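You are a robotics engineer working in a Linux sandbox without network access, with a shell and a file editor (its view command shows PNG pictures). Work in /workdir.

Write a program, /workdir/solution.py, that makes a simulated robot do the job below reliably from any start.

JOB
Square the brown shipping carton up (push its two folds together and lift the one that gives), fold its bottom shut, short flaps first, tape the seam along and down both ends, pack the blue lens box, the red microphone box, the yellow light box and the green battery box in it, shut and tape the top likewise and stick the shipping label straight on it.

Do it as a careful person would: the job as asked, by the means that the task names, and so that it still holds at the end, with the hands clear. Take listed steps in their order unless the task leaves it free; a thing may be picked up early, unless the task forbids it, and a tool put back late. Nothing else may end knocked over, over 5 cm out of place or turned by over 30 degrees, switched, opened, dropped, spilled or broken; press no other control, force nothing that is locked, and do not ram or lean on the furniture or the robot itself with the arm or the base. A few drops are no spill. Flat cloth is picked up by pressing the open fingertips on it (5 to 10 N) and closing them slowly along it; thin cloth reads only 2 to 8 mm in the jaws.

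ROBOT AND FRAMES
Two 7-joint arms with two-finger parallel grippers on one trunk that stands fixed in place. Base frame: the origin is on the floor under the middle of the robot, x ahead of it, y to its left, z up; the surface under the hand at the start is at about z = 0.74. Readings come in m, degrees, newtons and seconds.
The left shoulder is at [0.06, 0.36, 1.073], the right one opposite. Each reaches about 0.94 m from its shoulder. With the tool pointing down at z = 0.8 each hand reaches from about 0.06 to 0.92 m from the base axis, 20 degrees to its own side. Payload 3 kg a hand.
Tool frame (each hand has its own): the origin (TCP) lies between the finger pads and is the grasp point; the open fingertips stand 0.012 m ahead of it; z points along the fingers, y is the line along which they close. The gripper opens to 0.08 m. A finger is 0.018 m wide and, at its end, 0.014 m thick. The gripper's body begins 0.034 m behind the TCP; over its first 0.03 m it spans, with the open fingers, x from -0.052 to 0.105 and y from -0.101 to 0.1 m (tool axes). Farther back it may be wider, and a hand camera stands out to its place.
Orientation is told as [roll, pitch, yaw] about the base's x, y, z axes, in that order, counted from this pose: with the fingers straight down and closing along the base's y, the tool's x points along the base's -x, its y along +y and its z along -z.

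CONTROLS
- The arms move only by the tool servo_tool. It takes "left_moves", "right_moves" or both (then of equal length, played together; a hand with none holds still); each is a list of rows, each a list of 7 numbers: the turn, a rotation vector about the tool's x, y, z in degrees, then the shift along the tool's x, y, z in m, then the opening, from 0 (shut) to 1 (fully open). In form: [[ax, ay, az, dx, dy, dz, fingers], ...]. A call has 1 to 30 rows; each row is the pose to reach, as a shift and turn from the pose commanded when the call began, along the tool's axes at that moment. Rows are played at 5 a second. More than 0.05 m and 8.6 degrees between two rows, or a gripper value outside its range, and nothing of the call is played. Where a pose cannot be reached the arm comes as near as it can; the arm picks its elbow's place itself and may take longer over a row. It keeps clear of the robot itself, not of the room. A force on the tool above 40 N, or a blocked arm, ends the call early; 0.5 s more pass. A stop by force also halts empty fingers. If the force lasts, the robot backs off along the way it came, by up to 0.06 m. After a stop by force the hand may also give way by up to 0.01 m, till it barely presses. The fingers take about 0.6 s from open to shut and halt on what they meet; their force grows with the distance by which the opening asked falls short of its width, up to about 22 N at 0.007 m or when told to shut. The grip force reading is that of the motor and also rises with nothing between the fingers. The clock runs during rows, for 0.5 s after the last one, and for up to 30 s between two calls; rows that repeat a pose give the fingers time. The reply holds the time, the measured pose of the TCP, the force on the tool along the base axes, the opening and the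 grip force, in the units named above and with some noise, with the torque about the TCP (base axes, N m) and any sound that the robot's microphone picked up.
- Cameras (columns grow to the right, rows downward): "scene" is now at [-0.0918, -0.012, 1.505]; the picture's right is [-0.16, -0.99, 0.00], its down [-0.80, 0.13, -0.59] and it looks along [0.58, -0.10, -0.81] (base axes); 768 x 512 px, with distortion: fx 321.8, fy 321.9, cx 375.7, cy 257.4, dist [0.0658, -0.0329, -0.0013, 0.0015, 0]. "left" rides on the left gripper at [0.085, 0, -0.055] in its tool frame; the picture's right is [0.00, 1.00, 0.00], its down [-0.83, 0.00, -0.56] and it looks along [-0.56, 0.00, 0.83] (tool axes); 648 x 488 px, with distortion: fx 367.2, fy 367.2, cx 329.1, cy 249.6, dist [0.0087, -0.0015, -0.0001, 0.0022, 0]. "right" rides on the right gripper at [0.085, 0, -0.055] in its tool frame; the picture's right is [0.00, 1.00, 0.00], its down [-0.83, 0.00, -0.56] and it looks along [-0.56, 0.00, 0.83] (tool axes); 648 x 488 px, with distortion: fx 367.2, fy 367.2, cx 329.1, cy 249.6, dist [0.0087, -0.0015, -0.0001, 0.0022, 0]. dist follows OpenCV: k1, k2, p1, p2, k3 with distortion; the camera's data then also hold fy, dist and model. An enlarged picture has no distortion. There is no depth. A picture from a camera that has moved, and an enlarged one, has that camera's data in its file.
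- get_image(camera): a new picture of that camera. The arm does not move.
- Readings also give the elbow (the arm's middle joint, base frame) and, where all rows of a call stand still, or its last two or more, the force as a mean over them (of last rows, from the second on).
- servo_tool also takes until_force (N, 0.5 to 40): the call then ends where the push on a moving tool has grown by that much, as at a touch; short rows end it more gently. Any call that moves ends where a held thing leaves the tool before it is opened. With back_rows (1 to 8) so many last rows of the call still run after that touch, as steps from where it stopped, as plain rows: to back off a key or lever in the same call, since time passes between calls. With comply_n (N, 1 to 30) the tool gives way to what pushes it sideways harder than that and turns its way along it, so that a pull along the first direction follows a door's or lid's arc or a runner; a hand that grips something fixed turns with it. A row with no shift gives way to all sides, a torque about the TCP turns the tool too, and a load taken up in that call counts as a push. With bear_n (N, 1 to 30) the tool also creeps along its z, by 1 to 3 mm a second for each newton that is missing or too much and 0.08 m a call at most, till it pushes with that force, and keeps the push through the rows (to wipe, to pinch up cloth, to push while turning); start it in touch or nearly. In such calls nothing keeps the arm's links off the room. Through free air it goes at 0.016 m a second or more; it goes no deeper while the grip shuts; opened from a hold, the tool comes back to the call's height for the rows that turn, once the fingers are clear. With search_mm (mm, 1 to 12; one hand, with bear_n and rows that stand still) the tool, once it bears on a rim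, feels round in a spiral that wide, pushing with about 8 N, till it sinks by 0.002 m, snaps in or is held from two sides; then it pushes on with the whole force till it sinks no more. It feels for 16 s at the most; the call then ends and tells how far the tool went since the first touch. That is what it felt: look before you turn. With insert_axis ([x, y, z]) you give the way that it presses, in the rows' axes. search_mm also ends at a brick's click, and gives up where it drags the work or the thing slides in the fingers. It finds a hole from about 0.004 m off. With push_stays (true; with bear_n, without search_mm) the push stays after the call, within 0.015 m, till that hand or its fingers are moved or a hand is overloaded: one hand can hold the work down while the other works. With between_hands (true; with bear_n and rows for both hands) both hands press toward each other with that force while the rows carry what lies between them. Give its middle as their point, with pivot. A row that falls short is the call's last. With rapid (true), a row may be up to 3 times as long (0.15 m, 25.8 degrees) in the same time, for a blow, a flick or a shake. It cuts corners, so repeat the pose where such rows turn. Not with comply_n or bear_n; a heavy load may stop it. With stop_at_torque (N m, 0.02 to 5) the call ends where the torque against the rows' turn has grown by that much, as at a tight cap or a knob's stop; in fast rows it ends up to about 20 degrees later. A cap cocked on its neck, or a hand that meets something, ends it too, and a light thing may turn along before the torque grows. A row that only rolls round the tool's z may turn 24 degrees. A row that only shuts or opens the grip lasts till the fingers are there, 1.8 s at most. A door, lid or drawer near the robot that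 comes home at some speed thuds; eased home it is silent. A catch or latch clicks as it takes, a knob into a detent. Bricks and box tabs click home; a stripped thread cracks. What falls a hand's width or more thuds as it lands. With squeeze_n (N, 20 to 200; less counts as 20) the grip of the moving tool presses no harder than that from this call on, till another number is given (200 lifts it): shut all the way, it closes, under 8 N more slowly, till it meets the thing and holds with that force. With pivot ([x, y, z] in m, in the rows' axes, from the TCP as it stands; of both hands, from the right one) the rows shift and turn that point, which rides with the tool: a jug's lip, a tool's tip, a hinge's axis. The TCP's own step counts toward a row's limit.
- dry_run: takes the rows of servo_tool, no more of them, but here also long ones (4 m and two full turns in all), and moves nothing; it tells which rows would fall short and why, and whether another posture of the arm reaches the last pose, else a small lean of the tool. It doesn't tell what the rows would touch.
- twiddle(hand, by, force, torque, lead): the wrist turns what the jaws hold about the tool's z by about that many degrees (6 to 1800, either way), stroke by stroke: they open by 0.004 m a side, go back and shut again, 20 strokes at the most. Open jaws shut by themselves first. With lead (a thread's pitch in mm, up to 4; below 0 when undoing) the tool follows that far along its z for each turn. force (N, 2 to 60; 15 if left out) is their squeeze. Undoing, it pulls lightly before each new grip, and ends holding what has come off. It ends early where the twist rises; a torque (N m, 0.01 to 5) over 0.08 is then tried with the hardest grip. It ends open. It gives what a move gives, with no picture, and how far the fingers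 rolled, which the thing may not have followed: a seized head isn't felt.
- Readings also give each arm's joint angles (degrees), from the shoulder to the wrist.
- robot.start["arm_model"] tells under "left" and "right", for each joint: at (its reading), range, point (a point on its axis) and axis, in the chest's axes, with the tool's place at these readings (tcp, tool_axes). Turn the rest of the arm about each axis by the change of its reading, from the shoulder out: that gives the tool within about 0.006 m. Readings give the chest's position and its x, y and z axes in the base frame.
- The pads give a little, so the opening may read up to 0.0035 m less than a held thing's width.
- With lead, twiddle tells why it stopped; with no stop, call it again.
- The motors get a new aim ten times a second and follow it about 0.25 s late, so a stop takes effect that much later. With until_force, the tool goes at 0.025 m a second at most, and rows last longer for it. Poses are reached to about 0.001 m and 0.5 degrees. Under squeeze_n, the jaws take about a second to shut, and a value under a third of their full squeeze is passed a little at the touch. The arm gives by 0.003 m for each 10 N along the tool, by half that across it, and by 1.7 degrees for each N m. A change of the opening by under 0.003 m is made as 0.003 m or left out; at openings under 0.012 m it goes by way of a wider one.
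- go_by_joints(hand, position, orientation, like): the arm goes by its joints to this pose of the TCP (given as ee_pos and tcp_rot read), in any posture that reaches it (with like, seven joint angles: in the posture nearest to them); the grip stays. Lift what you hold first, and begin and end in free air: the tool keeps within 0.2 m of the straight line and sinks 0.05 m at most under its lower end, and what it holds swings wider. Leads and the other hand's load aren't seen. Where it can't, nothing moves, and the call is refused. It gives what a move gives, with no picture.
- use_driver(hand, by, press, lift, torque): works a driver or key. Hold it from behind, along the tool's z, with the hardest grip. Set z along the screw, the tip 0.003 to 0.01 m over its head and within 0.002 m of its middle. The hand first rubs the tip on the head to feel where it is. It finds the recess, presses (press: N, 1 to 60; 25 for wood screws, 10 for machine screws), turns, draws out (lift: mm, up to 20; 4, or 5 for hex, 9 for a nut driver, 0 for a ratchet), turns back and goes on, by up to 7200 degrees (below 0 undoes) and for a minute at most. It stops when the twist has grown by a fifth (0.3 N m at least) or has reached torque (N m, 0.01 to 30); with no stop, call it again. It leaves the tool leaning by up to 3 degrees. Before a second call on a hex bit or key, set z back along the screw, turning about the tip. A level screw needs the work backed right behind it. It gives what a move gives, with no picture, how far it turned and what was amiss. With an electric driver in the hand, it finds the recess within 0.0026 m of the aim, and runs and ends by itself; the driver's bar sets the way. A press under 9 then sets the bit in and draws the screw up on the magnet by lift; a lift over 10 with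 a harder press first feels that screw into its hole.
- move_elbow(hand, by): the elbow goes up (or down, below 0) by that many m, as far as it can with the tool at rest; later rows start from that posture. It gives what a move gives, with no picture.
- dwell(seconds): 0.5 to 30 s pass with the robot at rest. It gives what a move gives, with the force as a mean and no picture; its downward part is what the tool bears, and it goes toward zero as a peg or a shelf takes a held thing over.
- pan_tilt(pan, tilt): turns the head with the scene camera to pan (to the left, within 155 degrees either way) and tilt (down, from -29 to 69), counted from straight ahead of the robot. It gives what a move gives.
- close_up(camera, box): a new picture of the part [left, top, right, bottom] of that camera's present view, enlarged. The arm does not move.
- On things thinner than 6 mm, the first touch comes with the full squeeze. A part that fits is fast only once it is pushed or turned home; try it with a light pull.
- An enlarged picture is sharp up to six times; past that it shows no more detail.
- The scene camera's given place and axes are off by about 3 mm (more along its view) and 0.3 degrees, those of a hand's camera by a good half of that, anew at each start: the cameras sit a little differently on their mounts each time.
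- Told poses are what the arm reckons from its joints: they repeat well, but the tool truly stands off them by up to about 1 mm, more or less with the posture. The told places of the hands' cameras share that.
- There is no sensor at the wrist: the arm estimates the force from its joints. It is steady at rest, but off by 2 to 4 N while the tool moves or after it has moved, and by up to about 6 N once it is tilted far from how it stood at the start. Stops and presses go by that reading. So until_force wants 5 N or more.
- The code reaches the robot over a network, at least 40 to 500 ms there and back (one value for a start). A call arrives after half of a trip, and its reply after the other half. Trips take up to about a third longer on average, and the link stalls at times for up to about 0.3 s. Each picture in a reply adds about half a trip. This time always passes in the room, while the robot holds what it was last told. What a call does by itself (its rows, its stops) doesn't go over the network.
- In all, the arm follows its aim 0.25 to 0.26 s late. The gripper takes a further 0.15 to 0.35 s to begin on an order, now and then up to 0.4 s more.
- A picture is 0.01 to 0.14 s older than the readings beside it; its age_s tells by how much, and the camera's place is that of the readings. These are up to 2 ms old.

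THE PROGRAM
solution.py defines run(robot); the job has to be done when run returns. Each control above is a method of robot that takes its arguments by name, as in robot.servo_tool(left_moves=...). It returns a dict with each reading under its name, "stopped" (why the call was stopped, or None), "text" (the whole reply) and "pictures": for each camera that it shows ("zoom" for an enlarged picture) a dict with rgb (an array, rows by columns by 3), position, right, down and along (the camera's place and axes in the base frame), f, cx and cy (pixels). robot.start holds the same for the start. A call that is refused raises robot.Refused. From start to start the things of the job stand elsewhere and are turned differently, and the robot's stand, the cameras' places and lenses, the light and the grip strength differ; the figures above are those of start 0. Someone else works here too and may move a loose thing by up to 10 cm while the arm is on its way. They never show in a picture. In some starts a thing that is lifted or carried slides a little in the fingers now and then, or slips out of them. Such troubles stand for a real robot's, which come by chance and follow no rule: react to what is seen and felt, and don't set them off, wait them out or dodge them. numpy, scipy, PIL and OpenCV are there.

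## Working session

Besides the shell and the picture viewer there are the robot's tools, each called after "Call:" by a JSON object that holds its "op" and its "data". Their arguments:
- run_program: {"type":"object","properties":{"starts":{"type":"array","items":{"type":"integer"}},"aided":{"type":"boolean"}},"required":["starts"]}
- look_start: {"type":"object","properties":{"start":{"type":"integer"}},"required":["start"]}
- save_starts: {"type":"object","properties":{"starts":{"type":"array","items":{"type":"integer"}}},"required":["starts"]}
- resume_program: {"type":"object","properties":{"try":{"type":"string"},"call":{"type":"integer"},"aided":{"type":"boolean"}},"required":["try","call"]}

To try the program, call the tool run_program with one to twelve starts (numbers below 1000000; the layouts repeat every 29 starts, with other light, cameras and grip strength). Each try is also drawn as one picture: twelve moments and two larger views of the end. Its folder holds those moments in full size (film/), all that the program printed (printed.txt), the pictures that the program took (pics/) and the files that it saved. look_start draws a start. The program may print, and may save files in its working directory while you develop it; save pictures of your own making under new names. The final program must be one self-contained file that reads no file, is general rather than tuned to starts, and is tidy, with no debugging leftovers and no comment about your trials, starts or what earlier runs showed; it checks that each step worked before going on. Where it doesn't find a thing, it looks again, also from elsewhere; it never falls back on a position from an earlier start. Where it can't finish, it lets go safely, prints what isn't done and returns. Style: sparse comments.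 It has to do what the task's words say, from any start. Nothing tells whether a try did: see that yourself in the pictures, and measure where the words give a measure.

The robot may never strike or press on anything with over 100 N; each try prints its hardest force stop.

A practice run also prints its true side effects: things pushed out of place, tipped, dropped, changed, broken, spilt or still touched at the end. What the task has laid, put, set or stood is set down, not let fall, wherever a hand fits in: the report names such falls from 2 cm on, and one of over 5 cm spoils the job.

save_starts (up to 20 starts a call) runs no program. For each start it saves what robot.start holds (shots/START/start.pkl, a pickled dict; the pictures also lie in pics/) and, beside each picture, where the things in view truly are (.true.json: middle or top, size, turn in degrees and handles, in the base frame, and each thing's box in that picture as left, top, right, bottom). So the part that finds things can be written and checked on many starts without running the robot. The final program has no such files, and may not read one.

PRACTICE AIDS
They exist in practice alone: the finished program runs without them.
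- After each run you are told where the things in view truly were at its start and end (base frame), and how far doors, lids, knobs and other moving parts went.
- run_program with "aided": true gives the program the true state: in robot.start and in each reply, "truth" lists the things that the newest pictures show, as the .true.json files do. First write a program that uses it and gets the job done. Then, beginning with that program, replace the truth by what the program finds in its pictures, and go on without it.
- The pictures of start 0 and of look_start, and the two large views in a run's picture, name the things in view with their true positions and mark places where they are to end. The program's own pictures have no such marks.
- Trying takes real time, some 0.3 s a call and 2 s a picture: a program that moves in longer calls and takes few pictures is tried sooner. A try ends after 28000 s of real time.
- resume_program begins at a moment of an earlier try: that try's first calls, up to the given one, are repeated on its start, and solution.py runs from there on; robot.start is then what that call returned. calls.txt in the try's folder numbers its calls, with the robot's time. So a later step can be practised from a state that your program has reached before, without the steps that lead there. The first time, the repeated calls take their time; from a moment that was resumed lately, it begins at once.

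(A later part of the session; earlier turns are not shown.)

Call:
{"op": "run_program", "data": {"starts": [913727,34767,907755,110633,495551,124278,359648,941950,694553,832973,859829,540513]}}

```text
start 913727: the program ran to its end; ended at 753 s after 337 calls; force stops 0; side effects: none; picture: runs/106_start913727/film.png
truly, at the start (base frame, m): brown shipping carton middle [0.589, 0.121, 0.742], turned -89.0 degrees; blue lens box middle [0.665, 0.431, 0.766], turned -87.0 degrees; brown shipping carton inside top [0.544, 0.12, 0.823], turned -89.0 degrees; red microphone box middle [0.637, 0.343, 0.76], turned -3.0 degrees; yellow light box middle [0.532, 0.435, 0.759], turned 2.0 degrees; green battery box middle [0.513, 0.345, 0.758], turned -6.0 degrees; shipping label middle [0.642, -0.353, 0.825], turned -91.0 degrees; shallow goods tray middle [0.586, 0.39, 0.747], turned -91.0 degrees; brown shipping carton back bottom flap middle [0.5, -0.04, 0.751], turned to 0.0 degrees (shut 90.0, open 0.0); brown shipping carton right bottom flap middle [0.505, -0.071, 0.745], turned to -0.0 degrees (shut 90.0, open 0.0); brown shipping carton left bottom flap middle [0.501, 0.15, 0.748], turned to 0.0 degrees (shut 90.0, open 0.0); brown shipping carton back wall middle [0.592, -0.039, 0.751], turned to 178.0 degrees (shut 90.0, open 0.0); brown shipping carton front bottom flap middle [0.498, 0.119, 0.742], turned to 0.0 degrees (shut 90.0, open 0.0); brown shipping carton left wall middle [0.588, 0.151, 0.748], turned to 2.0 degrees (shut 90.0, open 0.0); red tape gun middle [0.584, -0.228, 0.779], turned -1.0 degrees; brown shipping carton back top flap middle [0.683, -0.037, 0.751], turned to 0.0 degrees (shut 90.0, open 0.0)
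truly, at the end (base frame, m): brown shipping carton middle [0.547, 0.121, 0.792], turned 0.0 degrees; blue lens box middle [0.475, 0.049, 0.769], turned 177.0 degrees; brown shipping carton inside top [0.547, 0.039, 0.748], turned 0.0 degrees; red microphone box middle [0.552, 0.037, 0.759], turned -89.0 degrees; yellow light box middle [0.55, 0.069, 0.79], turned -89.0 degrees; green battery box middle [0.549, 0.002, 0.789], turned 1.0 degrees; shipping label middle [0.523, -0.003, 0.845], turned -91.0 degrees; brown shipping carton front top flap middle [0.547, 0.08, 0.843], turned to 90.1 degrees (shut 90.0, open 0.0); brown shipping carton back top flap middle [0.55, -0.002, 0.843], turned to 90.0 degrees (shut 90.0, open 0.0); brown shipping carton back wall middle [0.55, -0.043, 0.792], turned to 91.2 degrees (shut 90.0, open 0.0); red tape gun middle [0.589, -0.23, 0.779], turned -1.0 degrees; brown shipping carton left top flap middle [0.477, 0.04, 0.839], turned to 89.8 degrees (shut 90.0, open 0.0); brown shipping carton right top flap middle [0.62, 0.038, 0.839], turned to 89.8 degrees (shut 90.0, open 0.0); packing tool board middle [0.584, -0.29, 0.745], turned -91.0 degrees; brown shipping carton right wall middle [0.66, 0.038, 0.792], turned to 88.8 degrees (shut 90.0, open 0.0); brown shipping carton left wall middle [0.437, 0.039, 0.792], turned to 88.8 degrees (shut 90.0, open 0.0)
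truly, parts that move: brown shipping carton back bottom flap turns from 90 (shut) to 0 (open) degrees: 0 at the start, 0 to 90.4 on the way, 90 at the end; brown shipping carton right bottom flap turns from 90 (shut) to 0 (open) degrees: -0 at the start, -0 to 172 on the way, 89.7 at the end; brown shipping carton left bottom flap turns from 90 (shut) to 0 (open) degrees: 0 at the start, 0 to 172 on the way, 89.7 at the end; brown shipping carton back wall turns from 90 (shut) to 0 (open) degrees: 178 at the start, 45 to 178 on the way, 91.2 at the end; brown shipping carton front bottom flap turns from 90 (shut) to 0 (open) degrees: 0 at the start, 0 to 90.4 on the way, 90 at the end; brown shipping carton left wall turns from 90 (shut) to 0 (open) degrees: 2 at the start, 2 to 135 on the way, 88.8 at the end; brown shipping carton back top flap turns from 90 (shut) to 0 (open) degrees: 0 at the start, -84 to 90.3 on the way, 90 at the end; brown shipping carton right top flap turns from 90 (shut) to 0 (open) degrees: -0 at the start, -0 to 110.8 on the way, 89.8 at the end
The carton is packed, taped and labelled.

start 34767: the program ran to its end; ended at 658 s after 329 calls; force stops 0; side effects: none; picture: runs/106_start34767/film.png
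truly, at the start (base frame, m): brown shipping carton middle [0.557, 0.113, 0.742], turned -92.0 degrees; blue lens box middle [0.708, 0.387, 0.766], turned -86.0 degrees; brown shipping carton inside top [0.512, 0.115, 0.823], turned -92.0 degrees; red microphone box middle [0.682, 0.299, 0.76], turned -2.0 degrees; yellow light box middle [0.575, 0.389, 0.759], turned 3.0 degrees; green battery box middle [0.558, 0.299, 0.758], turned -5.0 degrees; shipping label middle [0.7, -0.397, 0.825], turned -90.0 degrees; shallow goods tray middle [0.63, 0.345, 0.747], turned -90.0 degrees; red tape gun middle [0.64, -0.273, 0.779], turned 0.0 degrees; brown shipping carton back top flap middle [0.642, -0.051, 0.751], turned to 0.0 degrees (shut 90.0, open 0.0); brown shipping carton back wall middle [0.551, -0.047, 0.751], turned to 178.0 degrees (shut 90.0, open 0.0); packing tool board middle [0.64, -0.335, 0.745], turned -90.0 degrees; brown shipping carton back bottom flap middle [0.459, -0.043, 0.751], turned to 0.0 degrees (shut 90.0, open 0.0); brown shipping carton left bottom flap middle [0.471, 0.146, 0.748], turned to 0.0 degrees (shut 90.0, open 0.0); label feeder middle [0.726, -0.397, 0.787], turned -90.0 degrees; brown shipping carton left wall middle [0.558, 0.143, 0.748], turned to 2.0 degrees (shut 90.0, open 0.0)
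truly, at the end (base frame, m): brown shipping carton middle [0.547, 0.121, 0.792], turned 0.0 degrees; blue lens box middle [0.476, 0.05, 0.769], turned -2.0 degrees; brown shipping carton inside top [0.547, 0.039, 0.748], turned 0.0 degrees; red microphone box middle [0.554, 0.038, 0.759], turned -89.0 degrees; yellow light box middle [0.551, 0.069, 0.79], turned -89.0 degrees; green battery box middle [0.551, 0.002, 0.789], turned 2.0 degrees; shipping label middle [0.523, 0.0, 0.845], turned -90.0 degrees; brown shipping carton front top flap middle [0.547, 0.08, 0.843], turned to 90.2 degrees (shut 90.0, open 0.0); brown shipping carton back top flap middle [0.551, -0.002, 0.843], turned to 90.1 degrees (shut 90.0, open 0.0); brown shipping carton back wall middle [0.551, -0.043, 0.792], turned to 91.2 degrees (shut 90.0, open 0.0); brown shipping carton right top flap middle [0.62, 0.038, 0.839], turned to 89.9 degrees (shut 90.0, open 0.0); brown shipping carton left top flap middle [0.478, 0.04, 0.839], turned to 89.9 degrees (shut 90.0, open 0.0); red tape gun middle [0.644, -0.275, 0.779], turned 0.0 degrees; shallow goods tray middle [0.63, 0.345, 0.747], turned -90.0 degrees; brown shipping carton right wall middle [0.661, 0.039, 0.792], turned to 88.8 degrees (shut 90.0, open 0.0); brown shipping carton front bottom flap middle [0.547, 0.08, 0.742], turned to 90.0 degrees (shut 90.0, open 0.0)
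truly, parts that move: brown shipping carton back top flap turns from 90 (shut) to 0 (open) degrees: 0 at the start, -82.7 to 90.3 on the way, 90.1 at the end; brown shipping carton back wall turns from 90 (shut) to 0 (open) degrees: 178 at the start, 45 to 178 on the way, 91.2 at the end; brown shipping carton back bottom flap turns from 90 (shut) to 0 (open) degrees: 0 at the start, 0 to 90.4 on the way, 90 at the end; brown shipping carton left bottom flap turns from 90 (shut) to 0 (open) degrees: 0 at the start, 0 to 172 on the way, 89.7 at the end; brown shipping carton left wall turns from 90 (shut) to 0 (open) degrees: 2 at the start, 2 to 135 on the way, 88.8 at the end; brown shipping carton front top flap turns from 90 (shut) to 0 (open) degrees: 0 at the start, -83.5 to 90.3 on the way, 90.2 at the end; brown shipping carton right wall turns from 90 (shut) to 0 (open) degrees: 2 at the start, 2 to 135 on the way, 88.8 at the end; brown shipping carton right top flap turns from 90 (shut) to 0 (open) degrees: -0 at the start, -0 to 110 on the way, 89.9 at the end
The carton is packed, taped and labelled.

start 907755: the program ran to its end; ended at 761 s after 349 calls; force stops 0; side effects: none; picture: runs/106_start907755/film.png
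truly, at the start (base frame, m): brown shipping carton middle [0.454, 0.06, 0.742], turned -102.0 degrees; blue lens box middle [0.534, 0.337, 0.766], turned -87.0 degrees; brown shipping carton inside top [0.41, 0.07, 0.823], turned -102.0 degrees; red microphone box middle [0.507, 0.249, 0.76], turned -3.0 degrees; yellow light box middle [0.401, 0.341, 0.759], turned 2.0 degrees; green battery box middle [0.383, 0.251, 0.758], turned -6.0 degrees; shipping label middle [0.514, -0.447, 0.825], turned -91.0 degrees; brown shipping carton back top flap middle [0.51, -0.115, 0.751], turned to 0.0 degrees (shut 90.0, open 0.0); brown shipping carton back wall middle [0.42, -0.096, 0.751], turned to 178.0 degrees (shut 90.0, open 0.0); brown shipping carton front top flap middle [0.543, 0.041, 0.742], turned to 0.0 degrees (shut 90.0, open 0.0); brown shipping carton left top flap middle [0.546, 0.071, 0.748], turned to 0.0 degrees (shut 90.0, open 0.0); brown shipping carton back bottom flap middle [0.331, -0.077, 0.751], turned to 0.0 degrees (shut 90.0, open 0.0); brown shipping carton left wall middle [0.46, 0.09, 0.748], turned to 2.0 degrees (shut 90.0, open 0.0); brown shipping carton front bottom flap middle [0.365, 0.08, 0.742], turned to 0.0 degrees (shut 90.0, open 0.0); shallow goods tray middle [0.455, 0.296, 0.747], turned -91.0 degrees; brown shipping carton left bottom flap middle [0.375, 0.108, 0.748], turned to 0.0 degrees (shut 90.0, open 0.0)
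truly, at the end (base frame, m): brown shipping carton middle [0.463, 0.154, 0.792], turned 0.0 degrees; blue lens box middle [0.392, 0.084, 0.769], turned 177.0 degrees; brown shipping carton inside top [0.463, 0.072, 0.748], turned 0.0 degrees; red microphone box middle [0.469, 0.07, 0.759], turned -90.0 degrees; yellow light box middle [0.468, 0.101, 0.79], turned -90.0 degrees; green battery box middle [0.465, 0.032, 0.789], turned 0.0 degrees; shipping label middle [0.439, 0.034, 0.845], turned -90.0 degrees; brown shipping carton back top flap middle [0.466, 0.031, 0.843], turned to 90.1 degrees (shut 90.0, open 0.0); brown shipping carton front top flap middle [0.463, 0.113, 0.843], turned to 90.2 degrees (shut 90.0, open 0.0); brown shipping carton back wall middle [0.466, -0.01, 0.792], turned to 91.3 degrees (shut 90.0, open 0.0); brown shipping carton right top flap middle [0.536, 0.071, 0.839], turned to 89.9 degrees (shut 90.0, open 0.0); brown shipping carton left top flap middle [0.394, 0.073, 0.839], turned to 89.9 degrees (shut 90.0, open 0.0); shallow goods tray middle [0.455, 0.296, 0.747], turned -91.0 degrees; brown shipping carton right wall middle [0.577, 0.071, 0.792], turned to 88.7 degrees (shut 90.0, open 0.0); red tape gun middle [0.458, -0.323, 0.779], turned -1.0 degrees; brown shipping carton back bottom flap middle [0.466, 0.031, 0.742], turned to 90.0 degrees (shut 90.0, open 0.0)
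truly, parts that move: brown shipping carton back top flap turns from 90 (shut) to 0 (open) degrees: 0 at the start, -83.6 to 90.3 on the way, 90.1 at the end; brown shipping carton back wall turns from 90 (shut) to 0 (open) degrees: 178 at the start, 45 to 178 on the way, 91.3 at the end; brown shipping carton front top flap turns from 90 (shut) to 0 (open) degrees: 0 at the start, -83.4 to 90.3 on the way, 90.2 at the end; brown shipping carton left top flap turns from 90 (shut) to 0 (open) degrees: 0 at the start, 0 to 111 on the way, 89.9 at the end; brown shipping carton back bottom flap turns from 90 (shut) to 0 (open) degrees: 0 at the start, 0 to 90.4 on the way, 90 at the end; brown shipping carton left wall turns from 90 (shut) to 0 (open) degrees: 2 at the start, 2 to 135 on the way, 88.7 at the end; brown shipping carton front bottom flap turns from 90 (shut) to 0 (open) degrees: 0 at the start, 0 to 90.4 on the way, 90 at the end; brown shipping carton left bottom flap turns from 90 (shut) to 0 (open) degrees: 0 at the start, 0 to 172 on the way, 89.7 at the end
The carton is packed, taped and labelled.

start 110633: the program ran to its end; ended at 725 s after 328 calls; force stops 0; side effects: none; picture: runs/106_start110633/film.png
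truly, at the start (base frame, m): brown shipping carton middle [0.492, 0.061, 0.742], turned -94.0 degrees; blue lens box middle [0.583, 0.37, 0.766], turned -88.0 degrees; brown shipping carton inside top [0.448, 0.064, 0.823], turned -94.0 degrees; red microphone box middle [0.554, 0.283, 0.76], turned -4.0 degrees; yellow light box middle [0.451, 0.377, 0.759], turned 1.0 degrees; green battery box middle [0.43, 0.288, 0.758], turned -7.0 degrees; shipping label middle [0.546, -0.413, 0.825], turned -92.0 degrees; carton leaflet middle [0.811, -0.042, 0.873], turned -86.0 degrees; brown shipping carton back top flap middle [0.572, -0.105, 0.751], turned to 0.0 degrees (shut 90.0, open 0.0); red tape gun middle [0.49, -0.286, 0.779], turned -2.0 degrees; brown shipping carton back wall middle [0.48, -0.099, 0.751], turned to 178.0 degrees (shut 90.0, open 0.0); shallow goods tray middle [0.504, 0.331, 0.747], turned -92.0 degrees; label feeder middle [0.572, -0.414, 0.787], turned -92.0 degrees; brown shipping carton front top flap middle [0.583, 0.054, 0.742], turned to 0.0 degrees (shut 90.0, open 0.0); packing tool board middle [0.488, -0.349, 0.745], turned -92.0 degrees; brown shipping carton left top flap middle [0.582, 0.084, 0.748], turned to 0.0 degrees (shut 90.0, open 0.0)
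truly, at the end (base frame, m): brown shipping carton middle [0.497, 0.143, 0.792], turned 0.0 degrees; blue lens box middle [0.425, 0.072, 0.769], turned 177.0 degrees; brown shipping carton inside top [0.497, 0.061, 0.748], turned 0.0 degrees; red microphone box middle [0.503, 0.061, 0.759], turned -89.0 degrees; yellow light box middle [0.5, 0.092, 0.79], turned -89.0 degrees; green battery box middle [0.5, 0.023, 0.789], turned 1.0 degrees; shipping label middle [0.472, 0.02, 0.845], turned -90.0 degrees; brown shipping carton front top flap middle [0.497, 0.102, 0.843], turned to 90.2 degrees (shut 90.0, open 0.0); brown shipping carton back top flap middle [0.5, 0.02, 0.843], turned to 90.1 degrees (shut 90.0, open 0.0); brown shipping carton back wall middle [0.501, -0.021, 0.792], turned to 91.1 degrees (shut 90.0, open 0.0); brown shipping carton right top flap middle [0.57, 0.06, 0.839], turned to 89.9 degrees (shut 90.0, open 0.0); brown shipping carton left top flap middle [0.428, 0.061, 0.839], turned to 89.9 degrees (shut 90.0, open 0.0); red tape gun middle [0.494, -0.287, 0.779], turned -2.0 degrees; shallow goods tray middle [0.504, 0.331, 0.747], turned -92.0 degrees; brown shipping carton right wall middle [0.611, 0.061, 0.792], turned to 88.9 degrees (shut 90.0, open 0.0); brown shipping carton left wall middle [0.387, 0.06, 0.792], turned to 88.9 degrees (shut 90.0, open 0.0)
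truly, parts that move: brown shipping carton back top flap turns from 90 (shut) to 0 (open) degrees: 0 at the start, -83.9 to 90.3 on the way, 90.1 at the end; brown shipping carton back wall turns from 90 (shut) to 0 (open) degrees: 178 at the start, 45 to 178 on the way, 91.1 at the end; brown shipping carton front top flap turns from 90 (shut) to 0 (open) degrees: 0 at the start, -83.7 to 90.3 on the way, 90.2 at the end; brown shipping carton left top flap turns from 90 (shut) to 0 (open) degrees: 0 at the start, -0.1 to 111.4 on the way, 89.9 at the end; brown shipping carton left wall turns from 90 (shut) to 0 (open) degrees: 2 at the start, 2 to 135 on the way, 88.9 at the end; brown shipping carton left bottom flap turns from 90 (shut) to 0 (open) degrees: 0 at the start, 0 to 172 on the way, 89.7 at the end; brown shipping carton right wall turns from 90 (shut) to 0 (open) degrees: 2 at the start, 2 to 135 on the way, 88.9 at the end; brown shipping carton right top flap turns from 90 (shut) to 0 (open) degrees: -0 at the start, -0 to 111 on the way, 89.9 at the end
The carton is packed, taped and labelled.

start 495551: the program ran to its end; ended at 617 s after 329 calls; force stops 0; side effects: none; picture: runs/106_start495551/film.png
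truly, at the start (base frame, m): brown shipping carton middle [0.459, 0.097, 0.742], turned -95.0 degrees; blue lens box middle [0.517, 0.386, 0.766], turned -87.0 degrees; brown shipping carton inside top [0.415, 0.101, 0.823], turned -95.0 degrees; red microphone box middle [0.49, 0.299, 0.76], turned -3.0 degrees; yellow light box middle [0.384, 0.39, 0.759], turned 2.0 degrees; green battery box middle [0.366, 0.3, 0.758], turned -6.0 degrees; shipping label middle [0.501, -0.398, 0.825], turned -91.0 degrees; shallow goods tray middle [0.439, 0.345, 0.747], turned -91.0 degrees; brown shipping carton back top flap middle [0.536, -0.07, 0.751], turned to 0.0 degrees (shut 90.0, open 0.0); brown shipping carton front top flap middle [0.55, 0.089, 0.742], turned to 0.0 degrees (shut 90.0, open 0.0); brown shipping carton back wall middle [0.445, -0.062, 0.751], turned to 178.0 degrees (shut 90.0, open 0.0); brown shipping carton left top flap middle [0.549, 0.119, 0.748], turned to 0.0 degrees (shut 90.0, open 0.0); brown shipping carton left wall middle [0.462, 0.127, 0.748], turned to 2.0 degrees (shut 90.0, open 0.0); carton leaflet middle [0.81, 0.117, 0.873], turned -70.0 degrees; brown shipping carton back bottom flap middle [0.354, -0.054, 0.751], turned to 0.0 degrees (shut 90.0, open 0.0); brown shipping carton front bottom flap middle [0.368, 0.106, 0.742], turned to 0.0 degrees (shut 90.0, open 0.0)
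truly, at the end (base frame, m): brown shipping carton middle [0.48, 0.148, 0.792], turned 0.0 degrees; blue lens box middle [0.408, 0.078, 0.769], turned 177.0 degrees; brown shipping carton inside top [0.48, 0.066, 0.748], turned 0.0 degrees; red microphone box middle [0.486, 0.064, 0.759], turned -90.0 degrees; yellow light box middle [0.484, 0.096, 0.79], turned -90.0 degrees; green battery box middle [0.483, 0.026, 0.789], turned 0.0 degrees; shipping label middle [0.455, 0.027, 0.845], turned -90.0 degrees; brown shipping carton back top flap middle [0.483, 0.025, 0.843], turned to 90.1 degrees (shut 90.0, open 0.0); brown shipping carton front top flap middle [0.48, 0.107, 0.843], turned to 90.2 degrees (shut 90.0, open 0.0); brown shipping carton back wall middle [0.483, -0.016, 0.792], turned to 91.2 degrees (shut 90.0, open 0.0); brown shipping carton right top flap middle [0.553, 0.065, 0.839], turned to 89.9 degrees (shut 90.0, open 0.0); brown shipping carton left top flap middle [0.411, 0.067, 0.839], turned to 89.9 degrees (shut 90.0, open 0.0); red tape gun middle [0.445, -0.274, 0.779], turned -1.0 degrees; shallow goods tray middle [0.439, 0.345, 0.747], turned -91.0 degrees; brown shipping carton right wall middle [0.594, 0.065, 0.792], turned to 88.8 degrees (shut 90.0, open 0.0); brown shipping carton back bottom flap middle [0.483, 0.025, 0.742], turned to 90.0 degrees (shut 90.0, open 0.0)
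truly, parts that move: brown shipping carton back top flap turns from 90 (shut) to 0 (open) degrees: 0 at the start, -83.3 to 90.3 on the way, 90.1 at the end; brown shipping carton front top flap turns from 90 (shut) to 0 (open) degrees: 0 at the start, -84 to 90.3 on the way, 90.2 at the end; brown shipping carton back wall turns from 90 (shut) to 0 (open) degrees: 178 at the start, 45 to 178 on the way, 91.2 at the end; brown shipping carton left top flap turns from 90 (shut) to 0 (open) degrees: 0 at the start, 0 to 112.5 on the way, 89.9 at the end; brown shipping carton left wall turns from 90 (shut) to 0 (open) degrees: 2 at the start, 2 to 135 on the way, 88.8 at the end; brown shipping carton back bottom flap turns from 90 (shut) to 0 (open) degrees: 0 at the start, 0 to 90.3 on the way, 90 at the end; brown shipping carton front bottom flap turns from 90 (shut) to 0 (open) degrees: 0 at the start, 0 to 90.4 on the way, 90 at the end; brown shipping carton left bottom flap turns from 90 (shut) to 0 (open) degrees: 0 at the start, 0 to 172 on the way, 89.7 at the end
The carton is packed, taped and labelled.

start 124278: the program ran to its end; ended at 652 s after 327 calls; force stops 0; side effects: none; picture: runs/106_start124278/film.png
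truly, at the start (base frame, m): blue lens box middle [0.716, 0.364, 0.766], turned -86.0 degrees; brown shipping carton inside top [0.595, 0.047, 0.823], turned -81.0 degrees; red microphone box middle [0.689, 0.276, 0.76], turned -2.0 degrees; yellow light box middle [0.583, 0.367, 0.759], turned 3.0 degrees; green battery box middle [0.565, 0.277, 0.758], turned -5.0 degrees; shipping label middle [0.702, -0.42, 0.825], turned -90.0 degrees; brown shipping carton back bottom flap middle [0.573, -0.118, 0.751], turned to 0.0 degrees (shut 90.0, open 0.0); red tape gun middle [0.642, -0.295, 0.779], turned 0.0 degrees; brown shipping carton back wall middle [0.663, -0.105, 0.751], turned to 178.0 degrees (shut 90.0, open 0.0); packing tool board middle [0.642, -0.357, 0.745], turned -90.0 degrees; brown shipping carton back top flap middle [0.753, -0.091, 0.751], turned to 0.0 degrees (shut 90.0, open 0.0); brown shipping carton front bottom flap middle [0.549, 0.04, 0.742], turned to 0.0 degrees (shut 90.0, open 0.0); brown shipping carton left bottom flap middle [0.548, 0.07, 0.748], turned to 0.0 degrees (shut 90.0, open 0.0); label feeder middle [0.728, -0.42, 0.787], turned -90.0 degrees; brown shipping carton left wall middle [0.635, 0.083, 0.748], turned to 2.0 degrees (shut 90.0, open 0.0); brown shipping carton front top flap middle [0.73, 0.067, 0.742], turned to 0.0 degrees (shut 90.0, open 0.0)
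truly, at the end (base frame, m): brown shipping carton middle [0.548, 0.122, 0.792], turned 0.0 degrees; blue lens box middle [0.478, 0.053, 0.769], turned -3.0 degrees; brown shipping carton inside top [0.549, 0.04, 0.748], turned 0.0 degrees; red microphone box middle [0.555, 0.04, 0.759], turned 90.0 degrees; yellow light box middle [0.553, 0.07, 0.79], turned -90.0 degrees; green battery box middle [0.551, 0.001, 0.789], turned 1.0 degrees; shipping label middle [0.522, 0.001, 0.845], turned -90.0 degrees; brown shipping carton back top flap middle [0.552, -0.001, 0.843], turned to 90.1 degrees (shut 90.0, open 0.0); brown shipping carton front top flap middle [0.548, 0.082, 0.843], turned to 90.2 degrees (shut 90.0, open 0.0); brown shipping carton back wall middle [0.552, -0.041, 0.792], turned to 91.2 degrees (shut 90.0, open 0.0); brown shipping carton right top flap middle [0.621, 0.04, 0.839], turned to 89.9 degrees (shut 90.0, open 0.0); brown shipping carton left top flap middle [0.479, 0.041, 0.839], turned to 89.9 degrees (shut 90.0, open 0.0); red tape gun middle [0.646, -0.297, 0.779], turned 0.0 degrees; shallow goods tray middle [0.638, 0.323, 0.747], turned -90.0 degrees; brown shipping carton right wall middle [0.662, 0.041, 0.792], turned to 88.8 degrees (shut 90.0, open 0.0); brown shipping carton left wall middle [0.438, 0.04, 0.792], turned to 88.8 degrees (shut 90.0, open 0.0)
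truly, parts that move: brown shipping carton back bottom flap turns from 90 (shut) to 0 (open) degrees: 0 at the start, 0 to 90.4 on the way, 90 at the end; brown shipping carton back wall turns from 90 (shut) to 0 (open) degrees: 178 at the start, 45 to 178 on the way, 91.2 at the end; brown shipping carton back top flap turns from 90 (shut) to 0 (open) degrees: 0 at the start, -83.3 to 90.3 on the way, 90.1 at the end; brown shipping carton front bottom flap turns from 90 (shut) to 0 (open) degrees: 0 at the start, 0 to 90.4 on the way, 90 at the end; brown shipping carton left bottom flap turns from 90 (shut) to 0 (open) degrees: 0 at the start, 0 to 172 on the way, 89.7 at the end; brown shipping carton left wall turns from 90 (shut) to 0 (open) degrees: 2 at the start, 2 to 135 on the way, 88.8 at the end; brown shipping carton front top flap turns from 90 (shut) to 0 (open) degrees: 0 at the start, -82.6 to 90.3 on the way, 90.2 at the end; brown shipping carton right wall turns from 90 (shut) to 0 (open) degrees: 2 at the start, 2 to 135 on the way, 88.8 at the end
The carton is packed, taped and labelled.

start 359648: the program ran to its end; ended at 633 s after 334 calls; force stops 0; side effects: none; picture: runs/106_start359648/film.png
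truly, at the start (base frame, m): brown shipping carton middle [0.465, 0.145, 0.742], turned -90.0 degrees; blue lens box middle [0.558, 0.437, 0.766], turned -86.0 degrees; brown shipping carton inside top [0.42, 0.145, 0.823], turned -90.0 degrees; red microphone box middle [0.532, 0.349, 0.76], turned -2.0 degrees; yellow light box middle [0.425, 0.439, 0.759], turned 3.0 degrees; green battery box middle [0.408, 0.349, 0.758], turned -5.0 degrees; shipping label middle [0.55, -0.347, 0.825], turned -90.0 degrees; carton leaflet middle [0.79, 0.05, 0.873], turned -90.0 degrees; brown shipping carton back top flap middle [0.556, -0.015, 0.751], turned to 0.0 degrees (shut 90.0, open 0.0); brown shipping carton back wall middle [0.465, -0.015, 0.751], turned to 178.0 degrees (shut 90.0, open 0.0); brown shipping carton front top flap middle [0.556, 0.145, 0.742], turned to 0.0 degrees (shut 90.0, open 0.0); brown shipping carton left top flap middle [0.552, 0.175, 0.748], turned to 0.0 degrees (shut 90.0, open 0.0); red tape gun middle [0.49, -0.223, 0.779], turned 0.0 degrees; shallow goods tray middle [0.48, 0.395, 0.747], turned -90.0 degrees; brown shipping carton left wall middle [0.465, 0.175, 0.748], turned to 2.0 degrees (shut 90.0, open 0.0); brown shipping carton back bottom flap middle [0.374, -0.015, 0.751], turned to 0.0 degrees (shut 90.0, open 0.0)
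truly, at the end (base frame, m): brown shipping carton middle [0.473, 0.15, 0.792], turned 0.0 degrees; blue lens box middle [0.401, 0.081, 0.769], turned 177.0 degrees; brown shipping carton inside top [0.472, 0.069, 0.748], turned 0.0 degrees; red microphone box middle [0.479, 0.067, 0.759], turned -90.0 degrees; yellow light box middle [0.477, 0.099, 0.79], turned -90.0 degrees; green battery box middle [0.475, 0.03, 0.789], turned 0.0 degrees; shipping label middle [0.448, 0.028, 0.845], turned -91.0 degrees; brown shipping carton back top flap middle [0.475, 0.027, 0.843], turned to 90.1 degrees (shut 90.0, open 0.0); brown shipping carton front top flap middle [0.472, 0.11, 0.843], turned to 90.2 degrees (shut 90.0, open 0.0); brown shipping carton back wall middle [0.475, -0.013, 0.792], turned to 91.2 degrees (shut 90.0, open 0.0); red tape gun middle [0.494, -0.224, 0.779], turned 0.0 degrees; brown shipping carton right top flap middle [0.545, 0.067, 0.839], turned to 89.9 degrees (shut 90.0, open 0.0); brown shipping carton left top flap middle [0.402, 0.07, 0.839], turned to 89.9 degrees (shut 90.0, open 0.0); shallow goods tray middle [0.48, 0.395, 0.747], turned -90.0 degrees; brown shipping carton right wall middle [0.585, 0.068, 0.792], turned to 88.8 degrees (shut 90.0, open 0.0); brown shipping carton back bottom flap middle [0.475, 0.027, 0.742], turned to 90.0 degrees (shut 90.0, open 0.0)
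truly, parts that move: brown shipping carton back top flap turns from 90 (shut) to 0 (open) degrees: 0 at the start, -83.2 to 90.3 on the way, 90.1 at the end; brown shipping carton back wall turns from 90 (shut) to 0 (open) degrees: 178 at the start, 45 to 178 on the way, 91.2 at the end; brown shipping carton front top flap turns from 90 (shut) to 0 (open) degrees: 0 at the start, -84.5 to 90.3 on the way, 90.2 at the end; brown shipping carton left top flap turns from 90 (shut) to 0 (open) degrees: 0 at the start, 0 to 110.8 on the way, 89.9 at the end; brown shipping carton left wall turns from 90 (shut) to 0 (open) degrees: 2 at the start, 2 to 135 on the way, 88.8 at the end; brown shipping carton back bottom flap turns from 90 (shut) to 0 (open) degrees: 0 at the start, 0 to 90.3 on the way, 90 at the end; brown shipping carton right top flap turns from 90 (shut) to 0 (open) degrees: -0 at the start, -0 to 112.1 on the way, 89.9 at the end; brown shipping carton right wall turns from 90 (shut) to 0 (open) degrees: 2 at the start, 2 to 135 on the way, 88.8 at the end
The carton is packed, taped and labelled.

start 941950: the program ran to its end; ended at 685 s after 329 calls; force stops 0; side effects: none; picture: runs/106_start941950/film.png
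truly, at the start (base frame, m): brown shipping carton middle [0.439, 0.19, 0.742], turned -83.0 degrees; blue lens box middle [0.508, 0.487, 0.766], turned -86.0 degrees; brown shipping carton inside top [0.394, 0.185, 0.823], turned -83.0 degrees; red microphone box middle [0.482, 0.399, 0.76], turned -2.0 degrees; yellow light box middle [0.375, 0.489, 0.759], turned 3.0 degrees; green battery box middle [0.358, 0.399, 0.758], turned -5.0 degrees; shipping label middle [0.5, -0.297, 0.825], turned -90.0 degrees; brown shipping carton back wall middle [0.458, 0.031, 0.751], turned to 178.0 degrees (shut 90.0, open 0.0); brown shipping carton back top flap middle [0.549, 0.042, 0.751], turned to 0.0 degrees (shut 90.0, open 0.0); shallow goods tray middle [0.43, 0.445, 0.747], turned -90.0 degrees; brown shipping carton back bottom flap middle [0.367, 0.02, 0.751], turned to 0.0 degrees (shut 90.0, open 0.0); brown shipping carton front top flap middle [0.529, 0.201, 0.742], turned to 0.0 degrees (shut 90.0, open 0.0); brown shipping carton left wall middle [0.435, 0.22, 0.748], turned to 2.0 degrees (shut 90.0, open 0.0); brown shipping carton left top flap middle [0.522, 0.231, 0.748], turned to 0.0 degrees (shut 90.0, open 0.0); brown shipping carton front bottom flap middle [0.348, 0.179, 0.742], turned to 0.0 degrees (shut 90.0, open 0.0); red tape gun middle [0.44, -0.173, 0.779], turned 0.0 degrees
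truly, at the end (base frame, m): brown shipping carton middle [0.457, 0.157, 0.792], turned -1.0 degrees; blue lens box middle [0.386, 0.089, 0.769], turned 177.0 degrees; brown shipping carton inside top [0.456, 0.075, 0.748], turned -1.0 degrees; red microphone box middle [0.464, 0.074, 0.759], turned -90.0 degrees; yellow light box middle [0.462, 0.106, 0.79], turned -90.0 degrees; green battery box middle [0.459, 0.036, 0.789], turned 0.0 degrees; shipping label middle [0.43, 0.036, 0.845], turned -91.0 degrees; brown shipping carton back top flap middle [0.459, 0.034, 0.843], turned to 90.1 degrees (shut 90.0, open 0.0); brown shipping carton front top flap middle [0.456, 0.116, 0.843], turned to 90.2 degrees (shut 90.0, open 0.0); red tape gun middle [0.441, -0.172, 0.779], turned -1.0 degrees; brown shipping carton back wall middle [0.459, -0.007, 0.792], turned to 91.3 degrees (shut 90.0, open 0.0); brown shipping carton right top flap middle [0.529, 0.074, 0.839], turned to 89.9 degrees (shut 90.0, open 0.0); brown shipping carton left top flap middle [0.387, 0.077, 0.839], turned to 89.9 degrees (shut 90.0, open 0.0); packing tool board middle [0.44, -0.235, 0.745], turned -90.0 degrees; label feeder middle [0.526, -0.297, 0.787], turned -90.0 degrees; brown shipping carton right wall middle [0.57, 0.074, 0.792], turned to 88.7 degrees (shut 90.0, open 0.0)
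truly, parts that move: brown shipping carton back wall turns from 90 (shut) to 0 (open) degrees: 178 at the start, 45 to 178 on the way, 91.3 at the end; brown shipping carton back top flap turns from 90 (shut) to 0 (open) degrees: 0 at the start, -83.3 to 90.3 on the way, 90.1 at the end; brown shipping carton back bottom flap turns from 90 (shut) to 0 (open) degrees: 0 at the start, 0 to 90.4 on the way, 90 at the end; brown shipping carton front top flap turns from 90 (shut) to 0 (open) degrees: 0 at the start, -84 to 90.3 on the way, 90.2 at the end; brown shipping carton left wall turns from 90 (shut) to 0 (open) degrees: 2 at the start, 2 to 135 on the way, 88.7 at the end; brown shipping carton left top flap turns from 90 (shut) to 0 (open) degrees: 0 at the start, 0 to 112.1 on the way, 89.9 at the end; brown shipping carton front bottom flap turns from 90 (shut) to 0 (open) degrees: 0 at the start, 0 to 90.4 on the way, 90 at the end; brown shipping carton right bottom flap turns from 90 (shut) to 0 (open) degrees: -0 at the start, -0 to 172 on the way, 89.9 at the end
The carton is packed, taped and labelled.

start 694553: the program ran to its end; ended at 671 s after 323 calls; force stops 0; side effects: none; picture: runs/106_start694553/film.png
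truly, at the start (base frame, m): brown shipping carton middle [0.591, 0.013, 0.742], turned -89.0 degrees; blue lens box middle [0.676, 0.331, 0.766], turned -86.0 degrees; brown shipping carton inside top [0.547, 0.012, 0.823], turned -89.0 degrees; red microphone box middle [0.649, 0.243, 0.76], turned -2.0 degrees; yellow light box middle [0.543, 0.334, 0.759], turned 3.0 degrees; green battery box middle [0.525, 0.244, 0.758], turned -5.0 degrees; shipping label middle [0.662, -0.453, 0.825], turned -90.0 degrees; brown shipping carton back wall middle [0.593, -0.147, 0.751], turned to 178.0 degrees (shut 90.0, open 0.0); red tape gun middle [0.602, -0.328, 0.779], turned 0.0 degrees; brown shipping carton back top flap middle [0.684, -0.146, 0.751], turned to 0.0 degrees (shut 90.0, open 0.0); brown shipping carton back bottom flap middle [0.502, -0.148, 0.751], turned to 0.0 degrees (shut 90.0, open 0.0); shallow goods tray middle [0.597, 0.29, 0.747], turned -90.0 degrees; brown shipping carton left wall middle [0.591, 0.043, 0.748], turned to 2.0 degrees (shut 90.0, open 0.0); brown shipping carton front top flap middle [0.683, 0.014, 0.742], turned to 0.0 degrees (shut 90.0, open 0.0); brown shipping carton front bottom flap middle [0.5, 0.012, 0.742], turned to 0.0 degrees (shut 90.0, open 0.0); packing tool board middle [0.602, -0.39, 0.745], turned -90.0 degrees
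truly, at the end (base frame, m): brown shipping carton middle [0.548, 0.121, 0.792], turned 0.0 degrees; blue lens box middle [0.477, 0.052, 0.769], turned 177.0 degrees; brown shipping carton inside top [0.547, 0.04, 0.748], turned 0.0 degrees; red microphone box middle [0.555, 0.039, 0.759], turned -90.0 degrees; yellow light box middle [0.553, 0.07, 0.79], turned -90.0 degrees; green battery box middle [0.551, 0.001, 0.789], turned 0.0 degrees; shipping label middle [0.522, -0.001, 0.846], turned -91.0 degrees; brown shipping carton back top flap middle [0.55, -0.002, 0.843], turned to 90.1 degrees (shut 90.0, open 0.0); brown shipping carton front top flap middle [0.547, 0.081, 0.843], turned to 90.1 degrees (shut 90.0, open 0.0); brown shipping carton back wall middle [0.549, -0.042, 0.792], turned to 91.0 degrees (shut 90.0, open 0.0); brown shipping carton right top flap middle [0.62, 0.039, 0.839], turned to 89.9 degrees (shut 90.0, open 0.0); brown shipping carton left top flap middle [0.477, 0.04, 0.839], turned to 89.9 degrees (shut 90.0, open 0.0); shallow goods tray middle [0.597, 0.29, 0.747], turned -90.0 degrees; red tape gun middle [0.612, -0.329, 0.779], turned 0.0 degrees; brown shipping carton right wall middle [0.66, 0.039, 0.792], turned to 89.0 degrees (shut 90.0, open 0.0); brown shipping carton back bottom flap middle [0.55, -0.002, 0.742], turned to 90.0 degrees (shut 90.0, open 0.0)
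truly, parts that move: brown shipping carton back wall turns from 90 (shut) to 0 (open) degrees: 178 at the start, 45 to 178 on the way, 91 at the end; brown shipping carton back top flap turns from 90 (shut) to 0 (open) degrees: 0 at the start, -84 to 90.3 on the way, 90.1 at the end; brown shipping carton back bottom flap turns from 90 (shut) to 0 (open) degrees: 0 at the start, 0 to 90.4 on the way, 90 at the end; brown shipping carton left wall turns from 90 (shut) to 0 (open) degrees: 2 at the start, 2 to 135 on the way, 89 at the end; brown shipping carton front top flap turns from 90 (shut) to 0 (open) degrees: 0 at the start, -83.4 to 90.3 on the way, 90.1 at the end; brown shipping carton front bottom flap turns from 90 (shut) to 0 (open) degrees: 0 at the start, 0 to 90.4 on the way, 90 at the end; brown shipping carton left bottom flap turns from 90 (shut) to 0 (open) degrees: 0 at the start, 0 to 172 on the way, 89.7 at the end; brown shipping carton right wall turns from 90 (shut) to 0 (open) degrees: 2 at the start, 2 to 135 on the way, 89 at the end
The carton is packed, taped and labelled.

start 832973: the program ran to its end; ended at 656 s after 331 calls; force stops 0; side effects: none; picture: runs/106_start832973/film.png
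truly, at the start (base frame, m): brown shipping carton middle [0.408, -0.006, 0.742], turned -92.0 degrees; blue lens box middle [0.547, 0.284, 0.766], turned -89.0 degrees; brown shipping carton inside top [0.364, -0.004, 0.823], turned -92.0 degrees; red microphone box middle [0.517, 0.198, 0.76], turned -5.0 degrees; yellow light box middle [0.414, 0.293, 0.759], turned 0.0 degrees; green battery box middle [0.393, 0.204, 0.758], turned -8.0 degrees; shipping label middle [0.5, -0.498, 0.825], turned -93.0 degrees; brown shipping carton back top flap middle [0.494, -0.169, 0.751], turned to 0.0 degrees (shut 90.0, open 0.0); brown shipping carton front top flap middle [0.5, -0.009, 0.742], turned to 0.0 degrees (shut 90.0, open 0.0); brown shipping carton left top flap middle [0.497, 0.021, 0.748], turned to 0.0 degrees (shut 90.0, open 0.0); brown shipping carton back wall middle [0.402, -0.166, 0.751], turned to 178.0 degrees (shut 90.0, open 0.0); shallow goods tray middle [0.467, 0.246, 0.747], turned -93.0 degrees; carton leaflet middle [0.836, 0.024, 0.873], turned -88.0 degrees; red tape gun middle [0.446, -0.371, 0.779], turned -3.0 degrees; brown shipping carton left wall middle [0.409, 0.024, 0.748], turned to 2.0 degrees (shut 90.0, open 0.0); brown shipping carton back bottom flap middle [0.311, -0.162, 0.751], turned to 0.0 degrees (shut 90.0, open 0.0)
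truly, at the end (base frame, m): brown shipping carton middle [0.508, 0.103, 0.792], turned 0.0 degrees; blue lens box middle [0.436, 0.033, 0.769], turned 177.0 degrees; brown shipping carton inside top [0.508, 0.021, 0.748], turned 0.0 degrees; red microphone box middle [0.514, 0.02, 0.759], turned -90.0 degrees; yellow light box middle [0.512, 0.052, 0.79], turned -89.0 degrees; green battery box middle [0.511, -0.017, 0.789], turned 1.0 degrees; shipping label middle [0.483, -0.019, 0.845], turned -90.0 degrees; brown shipping carton back top flap middle [0.512, -0.02, 0.843], turned to 90.1 degrees (shut 90.0, open 0.0); brown shipping carton front top flap middle [0.508, 0.062, 0.843], turned to 90.2 degrees (shut 90.0, open 0.0); brown shipping carton back wall middle [0.512, -0.061, 0.792], turned to 91.2 degrees (shut 90.0, open 0.0); brown shipping carton right top flap middle [0.581, 0.02, 0.839], turned to 89.9 degrees (shut 90.0, open 0.0); brown shipping carton left top flap middle [0.439, 0.022, 0.839], turned to 89.9 degrees (shut 90.0, open 0.0); shallow goods tray middle [0.467, 0.246, 0.747], turned -93.0 degrees; brown shipping carton right wall middle [0.622, 0.021, 0.792], turned to 88.8 degrees (shut 90.0, open 0.0); brown shipping carton back bottom flap middle [0.512, -0.02, 0.742], turned to 90.0 degrees (shut 90.0, open 0.0); brown shipping carton left wall middle [0.398, 0.021, 0.792], turned to 88.8 degrees (shut 90.0, open 0.0)
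truly, parts that move: brown shipping carton back top flap turns from 90 (shut) to 0 (open) degrees: 0 at the start, -83.5 to 90.3 on the way, 90.1 at the end; brown shipping carton front top flap turns from 90 (shut) to 0 (open) degrees: 0 at the start, -83 to 90.3 on the way, 90.2 at the end; brown shipping carton left top flap turns from 90 (shut) to 0 (open) degrees: 0 at the start, 0 to 110.6 on the way, 89.9 at the end; brown shipping carton back wall turns from 90 (shut) to 0 (open) degrees: 178 at the start, 45 to 178 on the way, 91.2 at the end; brown shipping carton left wall turns from 90 (shut) to 0 (open) degrees: 2 at the start, 2 to 135 on the way, 88.8 at the end; brown shipping carton back bottom flap turns from 90 (shut) to 0 (open) degrees: 0 at the start, 0 to 90.3 on the way, 90 at the end; brown shipping carton right top flap turns from 90 (shut) to 0 (open) degrees: -0 at the start, -0 to 111.7 on the way, 89.9 at the end; brown shipping carton right wall turns from 90 (shut) to 0 (open) degrees: 2 at the start, 2 to 135 on the way, 88.8 at the end
The carton is packed, taped and labelled.

start 859829: the program ran to its end; ended at 674 s after 329 calls; force stops 0; side effects: none; picture: runs/106_start859829/film.png
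truly, at the start (base frame, m): brown shipping carton middle [0.442, 0.21, 0.742], turned -87.0 degrees; blue lens box middle [0.519, 0.481, 0.766], turned -86.0 degrees; brown shipping carton inside top [0.398, 0.208, 0.823], turned -87.0 degrees; red microphone box middle [0.493, 0.393, 0.76], turned -2.0 degrees; yellow light box middle [0.386, 0.482, 0.759], turned 3.0 degrees; green battery box middle [0.369, 0.392, 0.758], turned -5.0 degrees; shipping label middle [0.516, -0.303, 0.825], turned -90.0 degrees; brown shipping carton back wall middle [0.45, 0.051, 0.751], turned to 178.0 degrees (shut 90.0, open 0.0); brown shipping carton back top flap middle [0.541, 0.055, 0.751], turned to 0.0 degrees (shut 90.0, open 0.0); brown shipping carton back bottom flap middle [0.358, 0.046, 0.751], turned to 0.0 degrees (shut 90.0, open 0.0); brown shipping carton front top flap middle [0.533, 0.215, 0.742], turned to 0.0 degrees (shut 90.0, open 0.0); brown shipping carton left wall middle [0.441, 0.24, 0.748], turned to 2.0 degrees (shut 90.0, open 0.0); brown shipping carton left top flap middle [0.528, 0.244, 0.748], turned to 0.0 degrees (shut 90.0, open 0.0); red tape gun middle [0.454, -0.179, 0.779], turned 0.0 degrees; shallow goods tray middle [0.441, 0.438, 0.747], turned -90.0 degrees; brown shipping carton front bottom flap middle [0.351, 0.206, 0.742], turned to 0.0 degrees (shut 90.0, open 0.0)
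truly, at the end (base frame, m): brown shipping carton middle [0.475, 0.15, 0.792], turned 0.0 degrees; blue lens box middle [0.404, 0.081, 0.769], turned 178.0 degrees; brown shipping carton inside top [0.475, 0.069, 0.748], turned 0.0 degrees; red microphone box middle [0.482, 0.068, 0.759], turned -90.0 degrees; yellow light box middle [0.48, 0.1, 0.79], turned -90.0 degrees; green battery box middle [0.479, 0.029, 0.789], turned 1.0 degrees; shipping label middle [0.451, 0.028, 0.845], turned -90.0 degrees; brown shipping carton back top flap middle [0.478, 0.027, 0.843], turned to 90.1 degrees (shut 90.0, open 0.0); brown shipping carton front top flap middle [0.475, 0.11, 0.843], turned to 90.2 degrees (shut 90.0, open 0.0); red tape gun middle [0.459, -0.179, 0.779], turned 0.0 degrees; brown shipping carton back wall middle [0.478, -0.013, 0.792], turned to 91.3 degrees (shut 90.0, open 0.0); brown shipping carton right top flap middle [0.548, 0.068, 0.839], turned to 89.9 degrees (shut 90.0, open 0.0); brown shipping carton left top flap middle [0.405, 0.069, 0.839], turned to 89.9 degrees (shut 90.0, open 0.0); label feeder middle [0.543, -0.303, 0.787], turned -90.0 degrees; packing tool board middle [0.456, -0.242, 0.745], turned -90.0 degrees; brown shipping carton right wall middle [0.588, 0.068, 0.792], turned to 88.7 degrees (shut 90.0, open 0.0)
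truly, parts that move: brown shipping carton back wall turns from 90 (shut) to 0 (open) degrees: 178 at the start, 45 to 178 on the way, 91.3 at the end; brown shipping carton back top flap turns from 90 (shut) to 0 (open) degrees: 0 at the start, -83.6 to 90.3 on the way, 90.1 at the end; brown shipping carton back bottom flap turns from 90 (shut) to 0 (open) degrees: 0 at the start, 0 to 90.4 on the way, 90 at the end; brown shipping carton front top flap turns from 90 (shut) to 0 (open) degrees: 0 at the start, -83.2 to 90.3 on the way, 90.2 at the end; brown shipping carton left wall turns from 90 (shut) to 0 (open) degrees: 2 at the start, 2 to 135 on the way, 88.7 at the end; brown shipping carton left top flap turns from 90 (shut) to 0 (open) degrees: 0 at the start, 0 to 111.9 on the way, 89.9 at the end; brown shipping carton front bottom flap turns from 90 (shut) to 0 (open) degrees: 0 at the start, 0 to 90.4 on the way, 90 at the end; brown shipping carton left bottom flap turns from 90 (shut) to 0 (open) degrees: 0 at the start, 0 to 172 on the way, 89.7 at the end
The carton is packed, taped and labelled.

start 540513: the program ran to its end; ended at 639 s after 329 calls; force stops 0; side effects: none; picture: runs/106_start540513/film.png
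truly, at the start (base frame, m): brown shipping carton middle [0.458, 0.138, 0.742], turned -101.0 degrees; blue lens box middle [0.566, 0.414, 0.766], turned -87.0 degrees; brown shipping carton inside top [0.414, 0.146, 0.823], turned -101.0 degrees; red microphone box middle [0.539, 0.326, 0.76], turned -3.0 degrees; yellow light box middle [0.433, 0.418, 0.759], turned 2.0 degrees; green battery box middle [0.415, 0.328, 0.758], turned -6.0 degrees; shipping label middle [0.548, -0.37, 0.825], turned -91.0 degrees; shallow goods tray middle [0.487, 0.373, 0.747], turned -91.0 degrees; brown shipping carton back wall middle [0.428, -0.019, 0.751], turned to 178.0 degrees (shut 90.0, open 0.0); brown shipping carton back bottom flap middle [0.338, -0.002, 0.751], turned to 0.0 degrees (shut 90.0, open 0.0); brown shipping carton back top flap middle [0.518, -0.036, 0.751], turned to 0.0 degrees (shut 90.0, open 0.0); brown shipping carton left bottom flap middle [0.378, 0.184, 0.748], turned to 0.0 degrees (shut 90.0, open 0.0); brown shipping carton left wall middle [0.464, 0.168, 0.748], turned to 2.0 degrees (shut 90.0, open 0.0); red tape gun middle [0.489, -0.245, 0.779], turned -1.0 degrees; brown shipping carton front bottom flap middle [0.368, 0.155, 0.742], turned to 0.0 degrees (shut 90.0, open 0.0); brown shipping carton left top flap middle [0.55, 0.151, 0.748], turned to 0.0 degrees (shut 90.0, open 0.0)
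truly, at the end (base frame, m): brown shipping carton middle [0.54, 0.125, 0.792], turned 0.0 degrees; blue lens box middle [0.471, 0.057, 0.769], turned 178.0 degrees; brown shipping carton inside top [0.54, 0.043, 0.748], turned 0.0 degrees; red microphone box middle [0.548, 0.042, 0.759], turned -90.0 degrees; yellow light box middle [0.546, 0.073, 0.79], turned -90.0 degrees; green battery box middle [0.545, 0.004, 0.789], turned 1.0 degrees; shipping label middle [0.515, 0.003, 0.845], turned -90.0 degrees; brown shipping carton back top flap middle [0.543, 0.002, 0.843], turned to 90.1 degrees (shut 90.0, open 0.0); brown shipping carton front top flap middle [0.54, 0.084, 0.843], turned to 90.2 degrees (shut 90.0, open 0.0); brown shipping carton back wall middle [0.543, -0.039, 0.792], turned to 91.2 degrees (shut 90.0, open 0.0); red tape gun middle [0.491, -0.243, 0.779], turned 0.0 degrees; brown shipping carton right top flap middle [0.612, 0.042, 0.839], turned to 89.9 degrees (shut 90.0, open 0.0); brown shipping carton left top flap middle [0.47, 0.044, 0.839], turned to 89.9 degrees (shut 90.0, open 0.0); brown shipping carton right wall middle [0.653, 0.043, 0.792], turned to 88.8 degrees (shut 90.0, open 0.0); brown shipping carton back bottom flap middle [0.543, 0.002, 0.742], turned to 90.0 degrees (shut 90.0, open 0.0); brown shipping carton left wall middle [0.429, 0.043, 0.792], turned to 88.8 degrees (shut 90.0, open 0.0)
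truly, parts that move: brown shipping carton back wall turns from 90 (shut) to 0 (open) degrees: 178 at the start, 45 to 178 on the way, 91.2 at the end; brown shipping carton back bottom flap turns from 90 (shut) to 0 (open) degrees: 0 at the start, 0 to 90.3 on the way, 90 at the end; brown shipping carton back top flap turns from 90 (shut) to 0 (open) degrees: 0 at the start, -83.2 to 90.3 on the way, 90.1 at the end; brown shipping carton left bottom flap turns from 90 (shut) to 0 (open) degrees: 0 at the start, 0 to 172 on the way, 89.7 at the end; brown shipping carton left wall turns from 90 (shut) to 0 (open) degrees: 2 at the start, 2 to 135 on the way, 88.8 at the end; brown shipping carton front bottom flap turns from 90 (shut) to 0 (open) degrees: 0 at the start, 0 to 90.4 on the way, 90 at the end; brown shipping carton left top flap turns from 90 (shut) to 0 (open) degrees: 0 at the start, 0 to 109.9 on the way, 89.9 at the end; brown shipping carton front top flap turns from 90 (shut) to 0 (open) degrees: 0 at the start, -82.9 to 90.3 on the way, 90.2 at the end
The carton is packed, taped and labelled.
```

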